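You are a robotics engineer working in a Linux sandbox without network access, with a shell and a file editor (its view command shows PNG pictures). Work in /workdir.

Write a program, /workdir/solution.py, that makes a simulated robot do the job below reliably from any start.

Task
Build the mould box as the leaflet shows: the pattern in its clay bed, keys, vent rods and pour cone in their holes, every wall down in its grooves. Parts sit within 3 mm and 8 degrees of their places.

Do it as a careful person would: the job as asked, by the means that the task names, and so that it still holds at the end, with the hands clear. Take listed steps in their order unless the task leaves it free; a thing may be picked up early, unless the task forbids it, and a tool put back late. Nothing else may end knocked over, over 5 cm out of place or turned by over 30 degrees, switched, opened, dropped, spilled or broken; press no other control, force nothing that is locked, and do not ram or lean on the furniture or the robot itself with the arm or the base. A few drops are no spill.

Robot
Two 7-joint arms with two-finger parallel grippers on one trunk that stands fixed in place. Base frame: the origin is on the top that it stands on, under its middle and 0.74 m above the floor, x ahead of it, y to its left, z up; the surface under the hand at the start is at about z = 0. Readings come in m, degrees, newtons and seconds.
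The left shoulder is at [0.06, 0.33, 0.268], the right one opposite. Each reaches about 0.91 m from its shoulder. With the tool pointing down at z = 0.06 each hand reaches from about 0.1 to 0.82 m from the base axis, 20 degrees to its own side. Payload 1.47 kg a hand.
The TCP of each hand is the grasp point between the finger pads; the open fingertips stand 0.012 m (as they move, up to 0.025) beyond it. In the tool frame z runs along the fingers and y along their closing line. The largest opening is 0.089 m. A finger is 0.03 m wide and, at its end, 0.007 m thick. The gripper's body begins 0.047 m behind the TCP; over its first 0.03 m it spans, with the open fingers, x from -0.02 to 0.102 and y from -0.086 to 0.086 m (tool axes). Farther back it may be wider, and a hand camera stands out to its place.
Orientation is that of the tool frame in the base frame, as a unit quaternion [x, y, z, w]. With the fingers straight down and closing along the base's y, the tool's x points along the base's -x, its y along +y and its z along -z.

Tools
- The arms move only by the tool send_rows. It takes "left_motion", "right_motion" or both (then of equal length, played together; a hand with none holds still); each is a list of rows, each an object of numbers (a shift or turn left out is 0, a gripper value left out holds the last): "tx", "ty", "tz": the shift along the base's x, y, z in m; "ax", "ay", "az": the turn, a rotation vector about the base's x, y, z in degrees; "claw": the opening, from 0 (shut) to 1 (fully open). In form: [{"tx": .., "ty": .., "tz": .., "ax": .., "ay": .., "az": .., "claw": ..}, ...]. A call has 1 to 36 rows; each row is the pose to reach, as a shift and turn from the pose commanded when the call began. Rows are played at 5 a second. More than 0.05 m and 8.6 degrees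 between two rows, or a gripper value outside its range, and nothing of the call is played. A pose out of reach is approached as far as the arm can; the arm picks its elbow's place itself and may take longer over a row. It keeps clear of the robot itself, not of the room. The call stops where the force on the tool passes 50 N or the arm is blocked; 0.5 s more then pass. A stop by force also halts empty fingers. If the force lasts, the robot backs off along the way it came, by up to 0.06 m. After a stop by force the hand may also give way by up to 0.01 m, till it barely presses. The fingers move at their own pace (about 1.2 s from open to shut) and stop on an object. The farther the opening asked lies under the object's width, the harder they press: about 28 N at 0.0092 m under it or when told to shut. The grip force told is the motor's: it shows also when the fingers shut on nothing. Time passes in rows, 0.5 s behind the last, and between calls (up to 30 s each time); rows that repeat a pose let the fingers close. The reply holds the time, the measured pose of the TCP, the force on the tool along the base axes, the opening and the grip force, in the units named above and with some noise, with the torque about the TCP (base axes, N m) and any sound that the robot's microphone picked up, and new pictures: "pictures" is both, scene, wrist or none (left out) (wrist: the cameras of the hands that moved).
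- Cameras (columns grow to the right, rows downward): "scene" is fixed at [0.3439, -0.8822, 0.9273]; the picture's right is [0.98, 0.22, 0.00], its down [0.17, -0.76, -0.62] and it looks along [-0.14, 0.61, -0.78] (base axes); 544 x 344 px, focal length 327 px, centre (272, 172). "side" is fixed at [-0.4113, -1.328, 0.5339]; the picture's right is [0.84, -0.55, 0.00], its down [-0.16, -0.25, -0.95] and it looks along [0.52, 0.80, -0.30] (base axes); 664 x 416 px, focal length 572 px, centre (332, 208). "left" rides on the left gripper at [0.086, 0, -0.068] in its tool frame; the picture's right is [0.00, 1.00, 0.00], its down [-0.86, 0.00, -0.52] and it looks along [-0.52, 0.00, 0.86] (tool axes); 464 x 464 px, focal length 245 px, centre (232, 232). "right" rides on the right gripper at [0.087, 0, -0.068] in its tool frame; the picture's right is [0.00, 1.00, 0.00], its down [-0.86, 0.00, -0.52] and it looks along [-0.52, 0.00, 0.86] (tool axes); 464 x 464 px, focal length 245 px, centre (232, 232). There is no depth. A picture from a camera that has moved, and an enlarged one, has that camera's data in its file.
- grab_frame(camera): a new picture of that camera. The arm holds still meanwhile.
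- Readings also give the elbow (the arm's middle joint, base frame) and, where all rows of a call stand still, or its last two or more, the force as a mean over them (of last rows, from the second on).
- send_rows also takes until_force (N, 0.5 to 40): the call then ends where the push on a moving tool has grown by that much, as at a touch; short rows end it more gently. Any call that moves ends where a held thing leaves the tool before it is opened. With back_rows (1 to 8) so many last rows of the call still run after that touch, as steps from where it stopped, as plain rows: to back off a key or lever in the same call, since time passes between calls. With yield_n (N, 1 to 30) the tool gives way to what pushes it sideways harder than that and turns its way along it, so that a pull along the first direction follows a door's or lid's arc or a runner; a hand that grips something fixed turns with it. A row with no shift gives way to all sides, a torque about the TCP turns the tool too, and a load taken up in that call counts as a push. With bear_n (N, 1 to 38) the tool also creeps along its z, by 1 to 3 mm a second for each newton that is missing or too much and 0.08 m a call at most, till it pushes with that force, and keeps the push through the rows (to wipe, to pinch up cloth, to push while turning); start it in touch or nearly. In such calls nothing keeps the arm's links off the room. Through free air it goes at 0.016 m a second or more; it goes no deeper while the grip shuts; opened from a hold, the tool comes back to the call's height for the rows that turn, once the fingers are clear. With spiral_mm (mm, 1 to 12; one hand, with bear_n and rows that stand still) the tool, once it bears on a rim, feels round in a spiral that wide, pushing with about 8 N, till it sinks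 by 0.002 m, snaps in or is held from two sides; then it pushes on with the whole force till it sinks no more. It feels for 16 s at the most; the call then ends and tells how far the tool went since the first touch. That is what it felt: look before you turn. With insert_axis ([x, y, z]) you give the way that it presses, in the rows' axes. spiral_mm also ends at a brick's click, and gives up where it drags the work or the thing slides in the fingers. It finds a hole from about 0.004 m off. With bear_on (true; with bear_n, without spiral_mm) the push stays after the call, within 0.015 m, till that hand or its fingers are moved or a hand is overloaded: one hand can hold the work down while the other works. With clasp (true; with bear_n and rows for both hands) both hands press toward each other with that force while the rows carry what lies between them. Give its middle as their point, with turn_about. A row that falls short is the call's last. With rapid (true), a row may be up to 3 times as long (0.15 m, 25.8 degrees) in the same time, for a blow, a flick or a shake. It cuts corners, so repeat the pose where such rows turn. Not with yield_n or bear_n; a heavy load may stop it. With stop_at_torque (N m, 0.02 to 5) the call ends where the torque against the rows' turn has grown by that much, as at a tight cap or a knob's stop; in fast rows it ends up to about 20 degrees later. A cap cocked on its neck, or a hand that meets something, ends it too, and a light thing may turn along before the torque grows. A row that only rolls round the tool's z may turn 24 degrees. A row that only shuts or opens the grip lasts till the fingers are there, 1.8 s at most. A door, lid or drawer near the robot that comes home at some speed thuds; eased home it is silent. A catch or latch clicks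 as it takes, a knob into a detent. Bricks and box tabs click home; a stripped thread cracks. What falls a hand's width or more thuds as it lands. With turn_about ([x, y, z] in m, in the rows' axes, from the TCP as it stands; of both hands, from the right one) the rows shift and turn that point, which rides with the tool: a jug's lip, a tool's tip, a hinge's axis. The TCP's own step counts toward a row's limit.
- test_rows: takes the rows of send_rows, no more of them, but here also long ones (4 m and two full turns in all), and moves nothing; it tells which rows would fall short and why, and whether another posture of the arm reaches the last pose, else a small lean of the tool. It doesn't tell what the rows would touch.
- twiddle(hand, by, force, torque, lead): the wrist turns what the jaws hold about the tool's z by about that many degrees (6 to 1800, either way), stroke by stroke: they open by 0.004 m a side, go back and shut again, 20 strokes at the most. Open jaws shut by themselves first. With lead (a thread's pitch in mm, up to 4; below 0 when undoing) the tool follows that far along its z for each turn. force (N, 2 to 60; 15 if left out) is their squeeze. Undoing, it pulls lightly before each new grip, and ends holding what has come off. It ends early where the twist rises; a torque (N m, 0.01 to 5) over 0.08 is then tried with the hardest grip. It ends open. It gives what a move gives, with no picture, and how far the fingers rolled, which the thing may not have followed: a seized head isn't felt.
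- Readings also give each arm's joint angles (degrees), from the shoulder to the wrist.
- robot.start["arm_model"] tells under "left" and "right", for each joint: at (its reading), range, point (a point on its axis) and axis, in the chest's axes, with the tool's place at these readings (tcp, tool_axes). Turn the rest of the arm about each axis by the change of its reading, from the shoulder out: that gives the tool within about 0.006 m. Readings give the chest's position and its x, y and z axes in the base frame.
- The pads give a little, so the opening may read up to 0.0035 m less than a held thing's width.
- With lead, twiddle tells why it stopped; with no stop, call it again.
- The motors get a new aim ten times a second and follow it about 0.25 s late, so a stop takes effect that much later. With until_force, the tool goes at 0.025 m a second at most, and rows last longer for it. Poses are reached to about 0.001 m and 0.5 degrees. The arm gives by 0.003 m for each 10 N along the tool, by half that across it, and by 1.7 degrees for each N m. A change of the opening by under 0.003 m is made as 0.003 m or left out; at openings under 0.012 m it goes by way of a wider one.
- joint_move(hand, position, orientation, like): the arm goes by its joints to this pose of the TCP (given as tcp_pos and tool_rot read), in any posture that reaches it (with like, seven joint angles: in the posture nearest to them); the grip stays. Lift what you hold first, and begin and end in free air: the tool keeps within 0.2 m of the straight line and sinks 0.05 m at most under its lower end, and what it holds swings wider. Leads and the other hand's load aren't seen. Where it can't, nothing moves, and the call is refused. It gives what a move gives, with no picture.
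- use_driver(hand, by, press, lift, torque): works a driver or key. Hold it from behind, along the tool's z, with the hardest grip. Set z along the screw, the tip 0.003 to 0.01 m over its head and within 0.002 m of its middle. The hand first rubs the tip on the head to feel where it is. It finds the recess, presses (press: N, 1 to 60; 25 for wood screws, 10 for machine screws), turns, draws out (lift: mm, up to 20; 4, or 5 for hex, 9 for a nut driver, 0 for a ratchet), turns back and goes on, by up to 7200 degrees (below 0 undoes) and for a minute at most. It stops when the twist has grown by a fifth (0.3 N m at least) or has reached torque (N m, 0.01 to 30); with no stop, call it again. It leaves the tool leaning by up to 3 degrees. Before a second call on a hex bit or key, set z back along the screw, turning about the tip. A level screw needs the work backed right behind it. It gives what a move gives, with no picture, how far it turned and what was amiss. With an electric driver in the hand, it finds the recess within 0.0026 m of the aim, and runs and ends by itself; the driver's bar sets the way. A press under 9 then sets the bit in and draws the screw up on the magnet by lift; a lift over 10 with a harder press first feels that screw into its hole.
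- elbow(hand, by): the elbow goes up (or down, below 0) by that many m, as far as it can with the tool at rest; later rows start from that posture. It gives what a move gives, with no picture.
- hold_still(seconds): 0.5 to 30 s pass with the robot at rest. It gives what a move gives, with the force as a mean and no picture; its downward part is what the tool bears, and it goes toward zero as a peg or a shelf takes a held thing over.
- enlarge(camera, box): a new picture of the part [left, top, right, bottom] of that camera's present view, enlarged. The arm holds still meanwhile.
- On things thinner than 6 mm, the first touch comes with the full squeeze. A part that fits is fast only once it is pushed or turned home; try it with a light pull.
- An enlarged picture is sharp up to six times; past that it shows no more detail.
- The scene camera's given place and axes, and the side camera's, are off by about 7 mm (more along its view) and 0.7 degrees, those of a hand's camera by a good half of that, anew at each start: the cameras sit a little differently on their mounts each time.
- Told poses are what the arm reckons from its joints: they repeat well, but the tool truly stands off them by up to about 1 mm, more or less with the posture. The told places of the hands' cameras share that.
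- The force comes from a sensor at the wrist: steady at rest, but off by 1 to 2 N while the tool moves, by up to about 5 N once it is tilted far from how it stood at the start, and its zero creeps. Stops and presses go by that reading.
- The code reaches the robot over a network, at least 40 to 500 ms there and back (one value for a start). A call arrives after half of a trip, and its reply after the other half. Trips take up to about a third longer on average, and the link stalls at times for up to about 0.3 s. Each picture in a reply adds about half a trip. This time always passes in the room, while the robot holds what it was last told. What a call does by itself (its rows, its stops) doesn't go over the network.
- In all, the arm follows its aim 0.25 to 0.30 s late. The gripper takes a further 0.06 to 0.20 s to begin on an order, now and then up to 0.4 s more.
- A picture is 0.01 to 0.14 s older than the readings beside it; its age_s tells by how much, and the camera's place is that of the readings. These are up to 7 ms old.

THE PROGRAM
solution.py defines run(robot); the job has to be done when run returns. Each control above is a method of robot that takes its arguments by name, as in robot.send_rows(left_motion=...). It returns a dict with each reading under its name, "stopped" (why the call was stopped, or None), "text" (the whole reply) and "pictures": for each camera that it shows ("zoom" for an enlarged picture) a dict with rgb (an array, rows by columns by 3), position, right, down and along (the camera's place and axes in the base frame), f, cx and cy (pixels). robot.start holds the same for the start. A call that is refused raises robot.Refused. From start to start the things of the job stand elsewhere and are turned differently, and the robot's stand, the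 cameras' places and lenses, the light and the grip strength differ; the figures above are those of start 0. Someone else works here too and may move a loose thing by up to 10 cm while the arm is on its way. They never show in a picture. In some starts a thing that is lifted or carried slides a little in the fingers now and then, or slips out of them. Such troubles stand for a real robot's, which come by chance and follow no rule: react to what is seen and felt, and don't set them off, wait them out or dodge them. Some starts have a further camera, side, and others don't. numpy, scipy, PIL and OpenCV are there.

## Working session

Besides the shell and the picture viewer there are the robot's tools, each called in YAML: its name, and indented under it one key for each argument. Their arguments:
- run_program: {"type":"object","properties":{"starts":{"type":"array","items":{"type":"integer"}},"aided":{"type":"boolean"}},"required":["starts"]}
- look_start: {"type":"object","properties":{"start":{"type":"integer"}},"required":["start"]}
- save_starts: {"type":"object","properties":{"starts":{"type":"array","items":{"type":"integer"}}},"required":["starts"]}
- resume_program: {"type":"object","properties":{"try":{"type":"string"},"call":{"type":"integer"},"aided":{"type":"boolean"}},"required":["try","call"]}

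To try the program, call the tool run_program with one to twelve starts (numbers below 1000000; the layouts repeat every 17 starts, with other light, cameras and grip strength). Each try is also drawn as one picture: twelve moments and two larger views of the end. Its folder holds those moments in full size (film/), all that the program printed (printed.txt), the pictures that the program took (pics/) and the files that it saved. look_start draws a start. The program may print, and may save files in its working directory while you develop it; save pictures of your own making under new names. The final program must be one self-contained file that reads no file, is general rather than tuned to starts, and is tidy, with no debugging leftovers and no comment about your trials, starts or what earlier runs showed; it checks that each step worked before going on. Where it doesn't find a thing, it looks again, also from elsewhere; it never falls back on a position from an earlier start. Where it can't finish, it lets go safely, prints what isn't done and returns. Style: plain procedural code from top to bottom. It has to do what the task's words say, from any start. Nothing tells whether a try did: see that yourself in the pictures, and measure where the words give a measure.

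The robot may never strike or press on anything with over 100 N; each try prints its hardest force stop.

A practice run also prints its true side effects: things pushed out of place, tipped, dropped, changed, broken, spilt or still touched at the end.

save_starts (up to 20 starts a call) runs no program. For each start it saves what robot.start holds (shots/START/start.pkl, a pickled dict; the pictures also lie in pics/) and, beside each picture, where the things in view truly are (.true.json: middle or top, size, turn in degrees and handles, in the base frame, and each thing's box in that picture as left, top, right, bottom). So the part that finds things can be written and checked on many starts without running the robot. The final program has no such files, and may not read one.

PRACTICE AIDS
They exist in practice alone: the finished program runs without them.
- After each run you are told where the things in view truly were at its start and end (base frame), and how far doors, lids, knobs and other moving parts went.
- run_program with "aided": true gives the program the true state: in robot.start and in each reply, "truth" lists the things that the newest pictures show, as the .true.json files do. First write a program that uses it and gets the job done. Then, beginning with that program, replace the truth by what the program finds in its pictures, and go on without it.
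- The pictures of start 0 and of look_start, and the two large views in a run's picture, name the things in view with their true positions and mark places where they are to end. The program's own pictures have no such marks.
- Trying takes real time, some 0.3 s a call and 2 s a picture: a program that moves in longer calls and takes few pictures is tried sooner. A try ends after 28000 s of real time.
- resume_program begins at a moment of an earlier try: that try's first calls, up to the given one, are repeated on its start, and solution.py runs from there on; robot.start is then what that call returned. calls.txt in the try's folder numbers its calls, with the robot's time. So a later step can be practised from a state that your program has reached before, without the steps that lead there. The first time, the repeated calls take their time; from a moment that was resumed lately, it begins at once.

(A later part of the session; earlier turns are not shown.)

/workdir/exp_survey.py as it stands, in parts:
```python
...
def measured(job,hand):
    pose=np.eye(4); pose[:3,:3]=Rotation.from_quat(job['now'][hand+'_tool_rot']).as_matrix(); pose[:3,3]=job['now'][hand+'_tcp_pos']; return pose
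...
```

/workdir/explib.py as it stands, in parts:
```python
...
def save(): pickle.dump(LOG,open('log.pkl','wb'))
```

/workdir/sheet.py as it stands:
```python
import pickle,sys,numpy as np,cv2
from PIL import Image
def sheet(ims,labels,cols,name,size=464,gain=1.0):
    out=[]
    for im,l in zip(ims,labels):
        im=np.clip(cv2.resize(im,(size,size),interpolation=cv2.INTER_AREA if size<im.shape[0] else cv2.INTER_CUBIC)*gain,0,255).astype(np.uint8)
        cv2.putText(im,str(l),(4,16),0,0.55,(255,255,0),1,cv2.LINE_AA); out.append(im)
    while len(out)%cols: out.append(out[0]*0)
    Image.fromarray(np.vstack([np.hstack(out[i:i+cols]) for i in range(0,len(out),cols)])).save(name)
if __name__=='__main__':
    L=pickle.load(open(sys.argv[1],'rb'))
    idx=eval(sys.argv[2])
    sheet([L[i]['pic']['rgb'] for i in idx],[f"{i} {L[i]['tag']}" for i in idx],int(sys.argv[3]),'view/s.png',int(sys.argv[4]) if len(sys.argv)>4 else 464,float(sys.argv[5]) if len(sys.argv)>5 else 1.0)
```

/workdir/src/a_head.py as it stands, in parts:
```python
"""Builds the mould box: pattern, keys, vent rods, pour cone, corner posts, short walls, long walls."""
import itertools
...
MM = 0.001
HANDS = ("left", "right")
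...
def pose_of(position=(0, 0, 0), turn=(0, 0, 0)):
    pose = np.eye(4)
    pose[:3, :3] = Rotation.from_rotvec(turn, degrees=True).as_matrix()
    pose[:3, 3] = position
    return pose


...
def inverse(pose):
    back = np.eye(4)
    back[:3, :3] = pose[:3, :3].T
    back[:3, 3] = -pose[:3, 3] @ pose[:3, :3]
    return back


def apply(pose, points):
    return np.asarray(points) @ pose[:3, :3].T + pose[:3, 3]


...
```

```bash
cd /workdir; cat explib.py; ls start0/pics shots/1 shots/1/pics; cat shots/1/pics/*scene.true.json | head -60
```

```text
import numpy as np, pickle, time
from scipy.spatial.transform import Rotation as Rot
R0=np.diag([-1.,1,-1])
def Rz(a): return Rot.from_euler('z',a,degrees=True).as_matrix()
def Ry(a): return Rot.from_euler('y',a,degrees=True).as_matrix()
def Rx(a): return Rot.from_euler('x',a,degrees=True).as_matrix()
ST={}
LOG=[]
def upd(r):
    for k,v in r.items():
        if k.startswith('left_') or k.startswith('right_') or k=='t': ST[k]=v
    return r
def pose(h): return np.array(ST[h+'_tcp_pos']),Rot.from_quat(ST[h+'_tool_rot']).as_matrix()
def rows(h,p,R,claw=None,step=0.04,rv=None):
    p0,Rc=pose(h)
    d=np.array(p)-p0
    if rv is None: rv=Rot.from_matrix(R@Rc.T).as_rotvec(degrees=True)
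    n=max(1,int(np.ceil(max(np.linalg.norm(d)/step,np.linalg.norm(rv)/8))))
    out=[]
    for i in range(1,n+1):
        f=i/n
        r=dict(zip(('tx','ty','tz','ax','ay','az'),map(float,np.r_[d*f,rv*f])))
        if claw is not None: r['claw']=claw
        out.append(r)
    return out
def go(robot,h,p,R,claw=None,step=0.04,**kw):
    rs=rows(h,p,R,claw,step)
    r=upd(robot.send_rows(**{h+'_motion':rs},**kw))
    p1,R1=pose(h)
    print('go',h,np.round(p,4),'err',np.round((p1-p)*1000,1),np.round(Rot.from_matrix(R1@R.T).as_rotvec(degrees=True),2),r['stopped'],ST[h+'_joint angles'],ST['t'])
    return r
def snap(robot,h,tag,box=None):
    r=robot.grab_frame(camera=h) if box is None else robot.enlarge(camera=h,box=[int(b) for b in box])
    p=list(r['pictures'].values())[0]
    LOG.append(dict(tag=tag,pic=p,st=dict(ST),hand=h,truth=r.get('truth')))
    return p
def zoom_at(robot,h,tag,pic,pt,size):
    d=np.array(pt)-pic['position']; z=d@pic['along']
    u=pic['cx']+pic['f']*(d@pic['right'])/z; v=pic['cy']+pic['f']*(d@pic['down'])/z
    u=np.clip(u-size/2,0,464-size); v=np.clip(v-size/2,0,464-size)
    return snap(robot,h,tag,[round(u),round(v),round(u)+size,round(v)+size])
def save(): pickle.dump(LOG,open('log.pkl','wb'))
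shots/1:
pics
start.pkl

shots/1/pics:
000_left.json
000_left.png
000_left.true.json
000_right.json
000_right.png
000_right.true.json
000_scene.json
000_scene.png
000_scene.true.json
000_side.json
000_side.png
000_side.true.json

start0/pics:
000_left.json
000_left.png
000_right.json
000_right.png
000_scene.json
000_scene.png
000_side.json
000_side.png
{"time_s": 0.0, "things": [{"name": "moulding board", "centre": [0.357, -0.042, 0.026], "size": [0.256, 0.18, 0.052], "yaw": -88.0, "tilt": 0, "foot_top_z": [0.0, 0.052], "box": [235, 135, 312, 187]}, {"name": "small bottle pattern", "centre": [0.395, -0.326, 0.028], "size": [0.042, 0.042, 0.118], "yaw": 165.0, "tilt": 90, "foot_top_z": [0.007, 0.049], "box": [330, 134, 364, 149]}, {"name": "mould key", "centre": [0.313, -0.393, 0.007], "size": [0.015, 0.015, 0.029], "yaw": -111.0, "tilt": 90, "foot_top_z": [-0.001, 0.016]}, {"name": "mould key", "centre": [0.427, -0.472, 0.015], "size": [0.015, 0.015, 0.029], "yaw": -70.0, "tilt": 0, "foot_top_z": [0.0, 0.029]}, {"name": "mould key", "centre": [0.379, -0.204, 0.015], "size": [0.015, 0.015, 0.029], "yaw": -146.0, "tilt": 0, "foot_top_z": [0.0, 0.029]}, {"name": "mould key", "centre": [0.149, -0.136, 0.015], "size": [0.015, 0.015, 0.029], "yaw": 155.0, "tilt": 0, "foot_top_z": [0.0, 0.029]}, {"name": "vent rod", "centre": [0.292, -0.295, 0.036], "size": [0.006, 0.006, 0.06], "yaw": -103.0, "tilt": 0, "foot_top_z": [0.006, 0.066]}, {"name": "vent rod", "centre": [0.281, -0.339, 0.036], "size": [0.006, 0.006, 0.06], "yaw": -103.0, "tilt": 0, "foot_top_z": [0.006, 0.066]}, {"name": "pour cone", "centre": [0.346, -0.443, 0.029], "size": [0.029, 0.029, 0.058], "yaw": -175.0, "tilt": 0, "foot_top_z": [0.0, 0.058], "box": [378, 143, 390, 156]}, {"name": "corner post", "centre": [0.514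, 0.248, 0.044], "size": [0.026, 0.026, 0.088], "yaw": 0.0, "tilt": 0, "foot_top_z": [0.0, 0.088], "box": [184, 115, 198, 136]}, {"name": "corner post", "centre": [0.225, 0.008, 0.044], "size": [0.026, 0.026, 0.088], "yaw": 93.0, "tilt": 0, "foot_top_z": [0.0, 0.088], "box": [255, 181, 265, 200]}, {"name": "corner post", "centre": [0.354, 0.397, 0.044], "size": [0.026, 0.026, 0.088], "yaw": -159.0, "tilt": 0, "foot_top_z": [0.0, 0.088], "box": [133, 155, 154, 176]}, {"name": "corner post", "centre": [0.57, 0.332, 0.044], "size": [0.026, 0.026, 0.088], "yaw": 93.0, "tilt": 0, "foot_top_z": [0.0, 0.088], "box": [162, 105, 177, 126]}, {"name": "short box wall", "centre": [0.186, 0.232, 0.042], "size": [0.111, 0.006, 0.072], "yaw": -68.0, "tilt": 0, "foot_top_z": [0.006, 0.078], "box": [168, 196, 209, 220]}, {"name": "short box wall", "centre": [0.222, 0.246, 0.042], "size": [0.111, 0.006, 0.072], "yaw": -68.0, "tilt": 0, "foot_top_z": [0.006, 0.078], "box": [165, 186, 205, 209]}, {"name": "long box wall", "centre": [0.257, 0.261, 0.042], "size": [0.187, 0.006, 0.072], "yaw": -68.0, "tilt": 0, "foot_top_z": [0.006, 0.078], "box": [149, 171, 212, 205]}]}
```

View /workdir/start0/pics/000_scene.png

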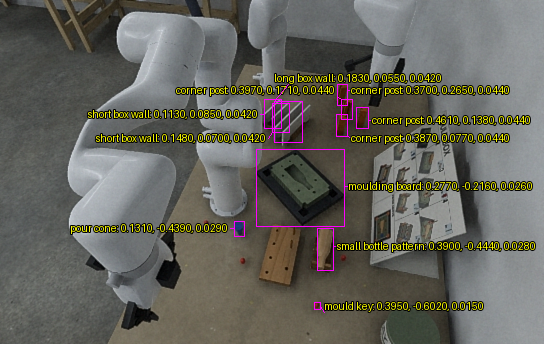

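```bash
cd /workdir; python3 sheet.py runs/009_start18/log.pkl "range(1,17)" 4 400 1.2
```

```text
(no output)
```

View /workdir/view/s.png

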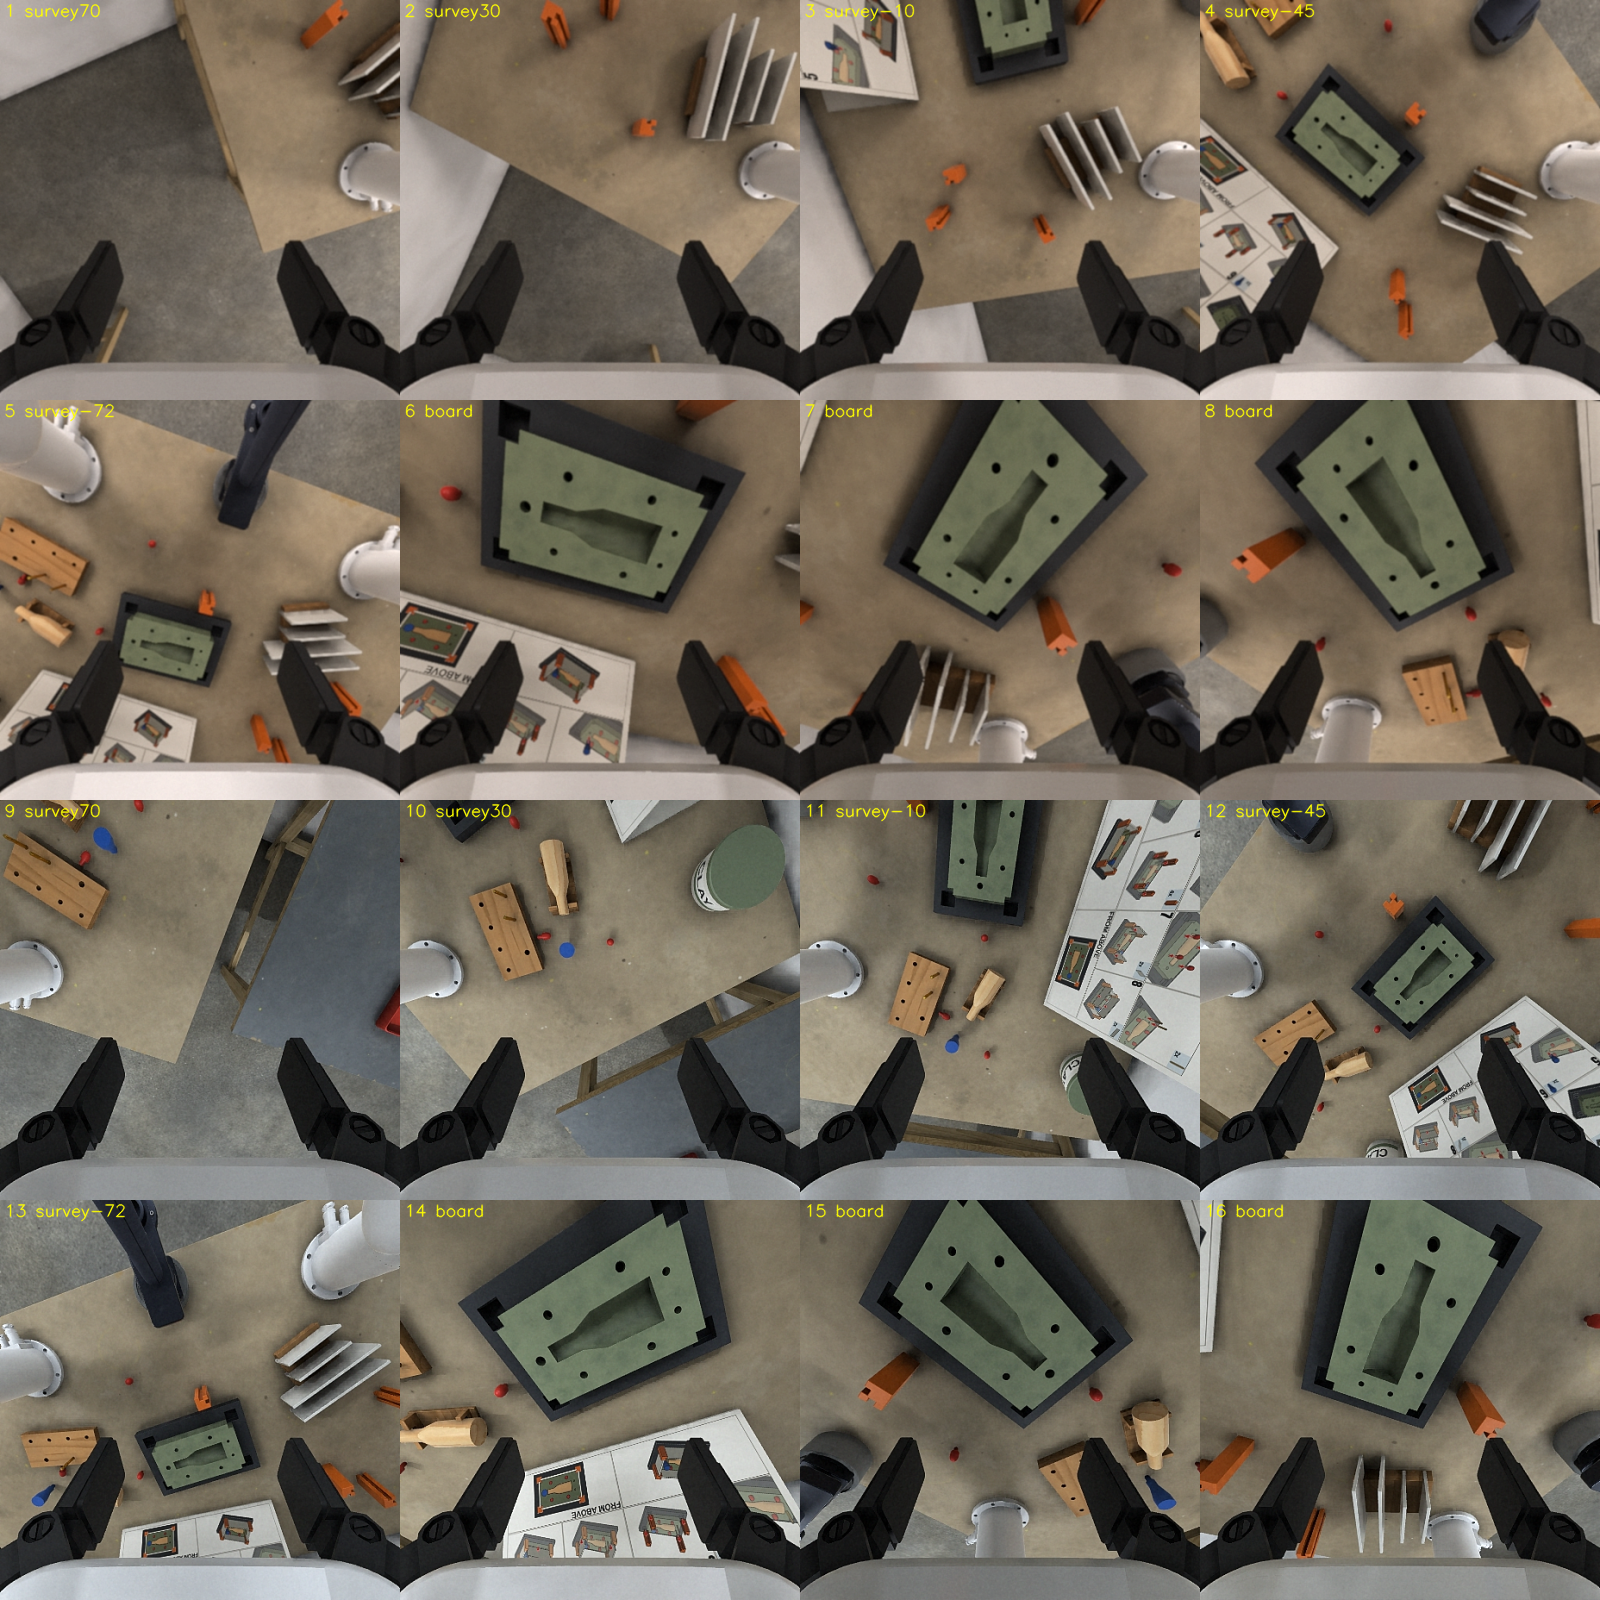

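```bash
cd /workdir; cat > src/b_model.py <<'EOF'


# ---------------------------------------------------------------- shapes (lists of convex pieces, given in mm)

def box(x, y, z):
    return np.array(list(itertools.product(x, y, z))) * MM


def lathe(*profile):
    angles = np.radians(np.arange(0, 360, 15))
    return np.array([(r * np.cos(a), r * np.sin(a), z) for r, z in profile for a in angles]) * MM


# A part's frame has its origin in the middle of its foot and z along its height.
# A post has its grooves on its +x and +y faces.
PARTS = {
    "pattern": dict(colour="pale", length=0.118, width=0.040,
                    shape=[lathe((21, 0), (19.5, 63), (10, 85)), lathe((10, 85), (9.7, 118))]),
    "key": dict(colour="red", length=0.029, width=0.0148,
                shape=[lathe((2.8, 0), (4, 2), (4, 12)),
                       lathe((7.4, 12), (7.4, 21), (6.9, 24), (5.3, 26.8), (2.9, 28.5), (0.1, 29))]),
    "rod": dict(colour="brass", length=0.060, width=0.006,
                shape=[lathe((2, 0), (3, 1.5), (3, 58.5), (2, 60))]),
    "cone": dict(colour="blue", length=0.058, width=0.0285,
                 shape=[lathe((3.6, 0), (5, 2), (5, 12)), lathe((8, 12), (8, 24)),
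                        lathe((8, 24), (14.25, 48), (14.25, 58))]),
    "post": dict(colour="orange", length=0.088, width=0.0258,
                 shape=[box((-12.9, 12.9), (-12.9, 12.9), (0, 88))]),
    "short wall": dict(colour="white", length=0.072, width=0.006,
                       shape=[box((-55.5, 55.5), (-3, 3), (0, 72))]),
    "long wall": dict(colour="white", length=0.072, width=0.006,
                      shape=[box((-93.5, 93.5), (-3, 3), (0, 72))]),
}
ROUND = ("pattern", "key", "rod", "cone")
WALLS = ("short wall", "long wall")

# The board's frame lies on the table under its middle, with x toward the pour cone's hole.
CLAY_TOP = 0.052
BOARD_SHAPE = [box((-128, 128), (-90, 90), (0, 22)), box((-95.8, 95.8), (-47.3, 47.3), (22, 52)),
               box((-85.3, 85.3), (-58, 58), (22, 52))]
CLAY_OUTLINE = [(95.8, 47.3), (85.3, 47.3), (85.3, 58), (-85.3, 58), (-85.3, 47.3), (-95.8, 47.3)]
BED_OUTLINE = [(-60, 21), (3, 19.5), (25, 10.3), (58.4, 9.7)]
HOLE_RADIUS = {"key": 4.25, "rod": 3.25, "cone": 5.25}

# The places of the parts in the leaflet's order: kind, foot (mm), turn (degrees), depth it goes in (mm).
PLACES = [
    ("pattern", (-59.8, 0, 52), (0, 90, 0), 21),
    ("key", (40, 36, 40), (0, 0, 0), 12), ("key", (40, -36, 40), (0, 0, 0), 12),
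    ("key", (-40, 40, 40), (0, 0, 0), 12), ("key", (-40, -40, 40), (0, 0, 0), 12),
    ("rod", (-75, 18, 32), (0, 0, 0), 20), ("rod", (-75, -18, 32), (0, 0, 0), 20),
    ("cone", (74, 0, 40), (0, 0, 0), 12),
    ("post", (100, 62, 6), (0, 0, 180), 46), ("post", (-100, 62, 6), (0, 0, -90), 46),
    ("post", (-100, -62, 6), (0, 0, 0), 46), ("post", (100, -62, 6), (0, 0, 90), 46),
    ("short wall", (100, 0, 22), (0, 0, 90), 72), ("short wall", (-100, 0, 22), (0, 0, 90), 72),
    ("long wall", (0, 62, 22), (0, 0, 0), 72), ("long wall", (0, -62, 22), (0, 0, 0), 72),
]


def fingertip(opening):
    """How far the fingertips stand beyond the TCP."""
    return np.sqrt(0.055 ** 2 - (opening / 2 - 0.009) ** 2) - 0.030


def finger_boxes(opening):
    gap, tip = opening / 2 / MM, fingertip(opening) / MM
    boxes = [box((-16, 16), (-gap - 42, gap + 42), (-80, tip - 48))]
    for side in (1, -1):
        boxes.append(box((-16, 16), (side * gap, side * (gap + 7)), (tip - 48, tip)))
        boxes.append(box((-9, 9), (side * gap, side * (gap + 13.5)), (tip - 48, tip - 8)))
    return boxes


def hand_boxes(opening):
    return finger_boxes(opening) + [
        box((-24, 24), (-62, 62), (-100, -47)), box((-64, 44), (-62, 62), (-160, -90)),
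        box((66, 104), (-18, 18), (-90, -47)), box((0, 104), (-14, 14), (-145, -85)),
        box((-55, 55), (-55, 55), (-300, -160))]
EOF
cat > src/d_vision.py <<'EOF'


# ---------------------------------------------------------------- pictures

def make_shot(job, hand, picture):
    """A hand camera's picture with its pose and a mask of what the fingers leave free."""
    told = np.eye(4)
    told[:3, :3] = Rotation.from_matrix(np.c_[picture["right"], picture["down"], picture["along"]]).as_matrix()
    told[:3, 3] = picture["position"]
    shot = dict(hand=hand, told=told, pose=told @ job["mount"][hand], tool=measured(job, hand),
                rgb=picture["rgb"].astype(np.float32), f=picture["f"],
                centre=np.array([picture["cx"], picture["cy"]]) - 0.5, cast=job["cast"][hand], maps={})
    fingers = [apply(shot["tool"], piece) for piece in finger_boxes(opening_of(job, hand))]
    shot["free"] = ~covered(shot, fingers, 0.012 * shot["f"])
    return shot


def project(shot, points):
    local = apply(inverse(shot["pose"]), points)
    return local[..., :2] / np.maximum(local[..., 2:], 0.005) * shot["f"] + shot["centre"]


def pixel_size(shot, point):
    return apply(inverse(shot["pose"]), point)[2] / shot["f"]


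def sample(image, pixels):
    """The image's values at these pixels; 0 outside of it."""
    grid = np.asarray(pixels, np.float32).reshape(len(pixels), -1, 2)
    values = cv2.remap(image.astype(np.float32, copy=False), grid, None, cv2.INTER_LINEAR)
    return values.reshape(np.shape(pixels)[:-1] + image.shape[2:])


def covered(shot, pieces, margin=0.0):
    """The pixels that these convex pieces cover, and a margin of so many pixels around them."""
    mask = np.zeros(shot["rgb"].shape[:2], np.uint8)
    for piece in pieces:
        pixels = np.clip(project(shot, piece), -3000, 3000)
        cv2.fillConvexPoly(mask, cv2.convexHull(np.int32(np.round(pixels * 8))), 1, shift=3)
    if margin > 0:
        return cv2.distanceTransform(1 - mask, cv2.DIST_L2, 3) <= margin
    return mask > 0


def placed_shape(kind, pose):
    return [apply(pose, piece) for piece in PARTS[kind]["shape"]]


def log_colour(shot):
    """ln(red / green), ln(green / blue) and ln(green) of each pixel."""
    logs = np.log(cv2.GaussianBlur(shot["rgb"], (0, 0), 0.7) + 4)
    return logs[..., 0] - logs[..., 1], logs[..., 1] - logs[..., 2], logs[..., 1]
EOF
cat > dev.py <<'EOF'
import pickle,glob,sys,time
import numpy as np
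from PIL import Image
SRC=''.join(open(f).read() for f in sorted(glob.glob('/workdir/src/[a-w]_*.py')))
exec(compile(SRC,'SRC','exec'))
open('/tmp/SRC.py','w').write(SRC)
NAME={'small bottle pattern':'pattern','mould key':'key','vent rod':'rod','pour cone':'cone','corner post':'post','short box wall':'short wall','long box wall':'long wall'}
def true_pose(t):
    k=NAME[t['name']]; T=pose_of(t['centre'],(0,0,t['yaw']))@pose_of(turn=(0,t['tilt'],0))@pose_of((0,0,-PARTS[k]['length']/2)); return k,T
def show(ims,cols,name='view/s.png',size=None,labels=None):
    out=[]
    for i,im in enumerate(ims):
        im=np.asarray(im)
        if im.ndim==2: im=np.dstack([im*255.]*3)
        im=np.clip(im,0,255).astype(np.uint8)
        if size: im=cv2.resize(im,(size,int(size*im.shape[0]/im.shape[1])),interpolation=cv2.INTER_AREA if size<im.shape[1] else cv2.INTER_CUBIC)
        im=np.ascontiguousarray(im)
        if labels: cv2.putText(im,str(labels[i]),(3,13),0,0.42,(255,255,0),1,cv2.LINE_AA)
        out.append(im)
    while len(out)%cols: out.append(out[0]*0)
    Image.fromarray(np.vstack([np.hstack(out[i:i+cols]) for i in range(0,len(out),cols)])).save(name)
EOF
python3 - <<'EOF'
import pickle,numpy as np
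L=pickle.load(open('/workdir/runs/009_start18/log.pkl','rb'))
print({k:v for k,v in L[3]['pic'].items() if k!='rgb'}); print(L[3]['st'])
print(L[0]['start']['arm_model'])
print([ (t['name'],t['centre'],t['yaw'],t['tilt']) for t in L[0]['start']['truth']][:3])
EOF
```

```text
{'position': array([0.4123, 0.1987, 0.4684]), 'right': array([-9.839e-01,  1.783e-01,  5.000e-04]), 'down': array([0.1714, 0.9452, 0.2779]), 'along': array([ 0.0491,  0.2736, -0.9606]), 'f': 245.1, 'cx': 232.0, 'cy': 232.0, 'age_s': 0.029}
{'left_tcp_pos': [0.4242, 0.2652, 0.3801], 'left_tool_rot': [-0.637, 0.76, -0.083, -0.099], 'left_ft_force': [0.2, 0.1, 0.1], 'left_moment': [-0.02, 0.02, -0.01], 'left_gripper_width': 0.0888, 'left_gripper_force': 0.1, 'left_joint angles': [22.7, -20.4, -17.6, 112.3, 8.8, 88.3, -94.3], 'left_elbow': [0.0152, 0.3662, 0.56], 'right_tcp_pos': [0.1726, -0.6399, 0.3604], 'right_tool_rot': [0.985, 0.175, 0.001, 0.001], 'right_ft_force': [0.3, 0.1, 0.1], 'right_moment': [-0.04, 0.04, -0.01], 'right_gripper_width': 0.0888, 'right_gripper_force': 0.0, 'right_joint angles': [0.5, -47.9, -43.0, 119.6, -30.8, 97.9, -56.4], 'right_elbow': [-0.1321, -0.3679, 0.4929], "left joints allow a turn about the tool's z of": [160.0, -280.0], "right joints allow a turn about the tool's z of": [270.0, -160.0]}
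{'left': {'at': [40.01, -11.9, -13.19, 119.05, -2.81, 72.55, -152.08], 'range': [[-175.0, 175.0], [-116.0, 118.0], [-175.0, 175.0], [-3.0, 181.0], [-175.0, 175.0], [-95.0, 178.0], [-175.0, 175.0]], 'point': [[0.06, 0.33, 0.0], [0.06, 0.33, 0.0], [0.0137, 0.3688, 0.2867], [0.0597, 0.3459, 0.2973], [0.3707, 0.1853, 0.2685], [0.3707, 0.1853, 0.2685], [0.4379, 0.1496, 0.1715]], 'axis': [[0.0, 0.0, -1.0], [0.6429, 0.7659, 0.0], [0.1579, -0.1326, -0.9785], [0.4549, 0.8893, -0.0471], [-0.8429, 0.447, 0.2996], [0.4684, 0.8835, -0.0003], [-0.0001, 0.0004, 1.0]], 'slides': [False, False, False, False, False, False, False], 'tcp': [0.4379, 0.1496, 0.0217], 'tool_axes': [[-1.0, 0.0003, -0.0001], [0.0003, 1.0, -0.0004], [0.0001, -0.0004, -1.0]]}, 'right': {'at': [83.37, -17.72, -50.37, 117.24, -14.09, 74.67, -141.78], 'range': [[-175.0, 175.0], [-116.0, 118.0], [-175.0, 175.0], [-3.0, 181.0], [-175.0, 175.0], [-95.0, 178.0], [-175.0, 175.0]], 'point': [[0.06, -0.33, 0.0], [0.06, -0.33, 0.0], [0.0497, -0.4186, 0.2791], [0.0935, -0.3916, 0.2893], [0.3806, -0.1901, 0.2716], [0.3806, -0.1901, 0.2716], [0.4405, -0.1431, 0.1747]], 'axis': [[0.0, 0.0, 1.0], [-0.9933, 0.1155, 0.0], [-0.0351, -0.3024, 0.9525], [-0.5489, 0.8024, 0.2345], [0.7586, 0.5959, -0.2634], [-0.6178, 0.7863, -0.0005], [0.0011, 0.0002, -1.0]], 'slides': [False, False, False, False, False, False, False], 'tcp': [0.4406, -0.1431, 0.0249], 'tool_axes': [[-1.0, 0.0012, -0.0011], [0.0012, 1.0, 0.0002], [0.0011, 0.0002, -1.0]]}}
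[('moulding board', [0.357, -0.042, 0.026], -88.0, 0), ('small bottle pattern', [0.395, -0.326, 0.028], 165.0, 90), ('mould key', [0.313, -0.393, 0.007], -111.0, 90)]
```

```bash
cd /workdir; cat > src/c_motion.py <<'EOF'


# ---------------------------------------------------------------- moving the arms

def measured(job, hand):
    pose = pose_of(job["now"][hand + "_tcp_pos"])
    pose[:3, :3] = Rotation.from_quat(job["now"][hand + "_tool_rot"]).as_matrix()
    return pose


def opening_of(job, hand):
    return job["now"][hand + "_gripper_width"]
EOF
cat >> dev.py <<'EOF'
RUNS=['runs/008_start13']+[f'runs/009_start{s}' for s in (17,18,20,25,27,29)]
def load(run):
    L=pickle.load(open(run+'/log.pkl','rb'))
    job=dict(mount={h:np.eye(4) for h in HANDS},cast={h:np.zeros(2) for h in HANDS})
    shots=[]
    for l in L:
        if 'st' not in l: shots.append(None); continue
        job['now']=l['st']; s=make_shot(job,l['hand'],l['pic']); s['tag']=l['tag']; s['truth']=l.get('truth'); shots.append(s)
    return job,L,shots
EOF
cat > t1.py <<'EOF'
from dev import *
acc={}
for run in RUNS:
    job,L,shots=load(run); truth=L[0]['start']['truth']
    shots=[s for s in shots if s]
    b=truth[0]; B=pose_of((*b['centre'][:2],0),(0,0,b['yaw']))
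    for h in HANDS:
        ss=[s for s in shots if s['hand']==h]
        g=np.array([(x,y,0) for x in np.arange(.15,.5,.01) for y in np.arange(-.4,.4,.01)])
        v=[]
        for s in ss[:5]:
            a,bb,l=log_colour(s); uv=project(s,g); ok=sample(s['free'],uv)>.99
            v.append(np.c_[sample(a,uv),sample(bb,uv)][ok])
        cast=np.median(np.vstack(v),0)
        print(run,h,cast.round(2))
        for s in ss:
            a,bb,l=log_colour(s); F=np.dstack([a-cast[0],bb-cast[1],l])
            uv=project(s,g); ok=sample(s['free'],uv)>.99
            if ok.sum()<200: continue
            F[...,2]-=np.median(sample(l,uv)[ok])
            acc.setdefault('table',[]).append(sample(F,uv)[ok])
            for t in truth[1:]:
                if t['name'] not in NAME: continue
                k,T=true_pose(t); m=covered(s,placed_shape(k,T))
                if k!='rod': m=ndimage.binary_erosion(m,iterations=2)
                m&=s['free']
                if m.sum()>5: acc.setdefault(k,[]).append(F[m][::max(1,m.sum()//50)])
            m=ndimage.binary_erosion(covered(s,[apply(B,box((-85,85),(-56,-26),(52,52)))]),iterations=2)&s['free']
            acc.setdefault('clay',[]).append(F[m][::20])
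import matplotlib; matplotlib.use('Agg'); import matplotlib.pyplot as plt
plt.figure(figsize=(10,10))
for k,v in acc.items():
    v=np.vstack(v); print(k,len(v),np.percentile(v,[10,50,90],axis=0).T.round(2).tolist())
    v=v[np.random.permutation(len(v))[:1500]]; plt.plot(v[:,0],v[:,1],'.',ms=2,label=k)
plt.legend(markerscale=6); plt.grid(); plt.savefig('view/s.png',dpi=90,bbox_inches='tight')
EOF
python3 t1.py
```

```text
runs/008_start13 left [0.09 0.21]
runs/008_start13 right [0.11 0.21]
runs/009_start17 left [0.14 0.29]
runs/009_start17 right [0.12 0.28]
runs/009_start18 left [0.15 0.23]
runs/009_start18 right [0.07 0.17]
runs/009_start20 left [0.12 0.19]
runs/009_start20 right [0.1  0.17]
runs/009_start25 left [0.11 0.22]
runs/009_start25 right [0.15 0.24]
runs/009_start27 left [0.08 0.18]
runs/009_start27 right [0.09 0.2 ]
runs/009_start29 left [0.11 0.24]
runs/009_start29 right [0.1  0.14]Traceback (most recent call last):
  File "/workdir/t1.py", line 30, in <module>
    import matplotlib; matplotlib.use('Agg'); import matplotlib.pyplot as plt
    ^^^^^^^^^^^^^^^^^
ModuleNotFoundError: No module named 'matplotlib'
```

```bash
cd /workdir; python3 - <<'EOF'
s=open('t1.py').read()
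s=s[:s.index('import matplotlib')].replace("        print(run,h,cast.round(2))\n","")+'''
im=np.full((900,900,3),255,np.uint8)
for x in np.arange(-1.5,1.6,.25):
    p=int(450+x*280); cv2.line(im,(p,0),(p,900),(225,225,225)); cv2.line(im,(0,900-p),(900,900-p),(225,225,225)); cv2.putText(im,str(x),(p,895),0,.4,(0,0,0)); cv2.putText(im,str(x),(0,900-p),0,.4,(0,0,0))
C={'table':(0,0,0),'pattern':(200,120,200),'key':(255,0,0),'rod':(170,170,0),'cone':(0,0,255),'post':(255,140,0),'short wall':(0,200,200),'long wall':(0,200,200),'clay':(0,160,0)}
for k,v in acc.items():
    v=np.vstack(v); print(k,len(v),np.percentile(v,[10,50,90],axis=0).T.astype(float).round(2).tolist())
    for p in v[np.random.permutation(len(v))[:1500]]: cv2.circle(im,(int(450+p[0]*280),int(450-p[1]*280)),1,C[k],-1)
show([im],1)
'''
open('t1.py','w').write(s)
EOF
python3 t1.py
```

```text
table 169675 [[-0.18, -0.0, 0.04], [-0.15, 0.0, 0.05], [-0.82, -0.0, 0.18]]
post 11770 [[0.26, 0.59, 0.66], [0.12, 0.61, 0.9], [-0.97, -0.4, -0.1]]
clay 17944 [[-0.19, -0.18, -0.17], [0.0, 0.02, 0.04], [-0.02, 0.1, 0.21]]
short wall 6526 [[-0.09, -0.06, 0.05], [-0.17, -0.12, 0.01], [-0.84, 0.0, 0.6]]
long wall 3810 [[-0.09, -0.07, -0.01], [-0.17, -0.13, -0.05], [-0.6, 0.09, 0.58]]
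key 10101 [[0.05, 0.9, 1.13], [-0.07, -0.01, 0.08], [-1.35, -0.81, 0.01]]
pattern 2927 [[-0.0, 0.05, 0.2], [-0.0, 0.05, 0.22], [-0.45, 0.05, 0.51]]
rod 7237 [[0.16, 0.2, 0.35], [0.19, 0.26, 0.9], [-0.57, -0.1, 0.11]]
cone 2751 [[-0.65, -0.41, -0.07], [-0.82, -0.66, -0.17], [-1.0, -0.37, 0.21]]
```

View /workdir/view/s.png

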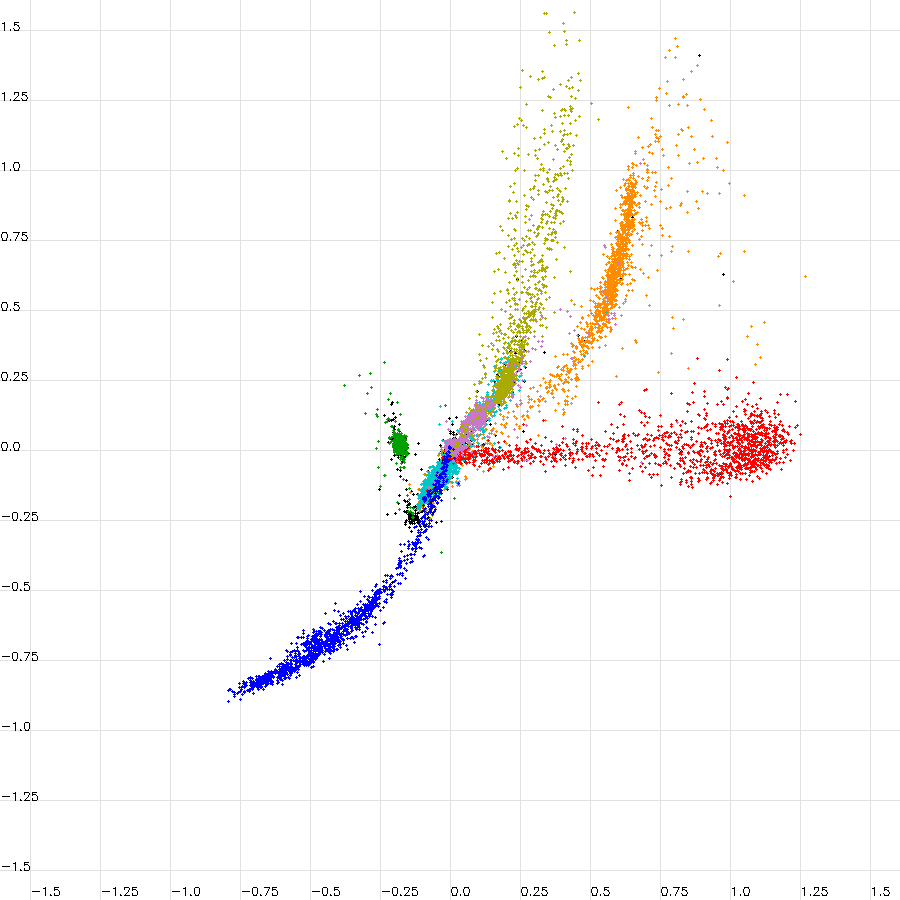

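```bash
cd /workdir; cat >> src/d_vision.py <<'EOF'


def ramp(values, low, high):
    return np.clip((values - low) / (high - low), 0, 1)


def likeness(shot, colour):
    """How much each pixel looks like this material (0 to 1), with the table's colour as the neutral one."""
    if not shot["maps"]:
        a, b, light = log_colour(shot)
        a, b = a - shot["cast"][0], b - shot["cast"][1]
        light = light - np.percentile(light[shot["free"]], 60) if shot["free"].any() else light
        lit = ramp(light, -2.2, -1.7)
        green = ramp(b / 2 - a, 0.07, 0.14) * ramp(np.abs(b), 0.25, 0.15)
        shot["maps"] = dict(
            red=ramp(a - b, 0.25, 0.7),
            orange=ramp(a - 0.2 * b, 0.22, 0.4) * ramp(b - 0.3 * a, 0.0, 0.2) * lit,
            brass=ramp(b - 1.8 * a, -0.03, 0.15) * ramp(b, 0.25, 0.45) * lit,
            blue=ramp(-b, 0.35, 0.55) * lit,
            green=green * lit,
            white=ramp(-a - b, 0.04, 0.14) * ramp(b, -0.45, -0.35) * ramp(light, -0.7, -0.3) * (1 - green),
            wood=ramp(a + b, 0.18, 0.33) * ramp(a, 0.45, 0.35) * lit,
            pale=ramp(a + b, 0.06, 0.14) * ramp(a + b, 0.45, 0.36) * ramp(light, -0.25, 0.15),
            light=light)
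    return shot["maps"][colour]
EOF
cat > t2.py <<'EOF'
from dev import *
ims=[]
for run,idx in ((RUNS[2],(3,10)),(RUNS[1],(5,10))):
    job,L,shots=load(run)
    g=np.array([(x,y,0) for x in np.arange(.15,.5,.01) for y in np.arange(-.4,.4,.01)])
    for i in idx:
        s=shots[i]; v=[]
        for t in shots[1:]:
            if t['hand']==s['hand']:
                a,bb,l=log_colour(t); uv=project(t,g); ok=sample(t['free'],uv)>.99; v.append(np.c_[sample(a,uv),sample(bb,uv)][ok])
        s['cast']=np.median(np.vstack(v),0)
        m=lambda c:likeness(s,c)*255
        ims+=[s['rgb']*(0.5+0.7*s['free'][...,None]),np.dstack([m('red')+m('orange')+m('brass'),m('green')+m('orange')*.5+m('brass'),m('blue')]),np.dstack([m('pale')+m('white'),m('wood')*.6+m('white'),m('white')])]
show(ims,3,size=400)
EOF
python3 t2.py
```

```text
(no output)
```

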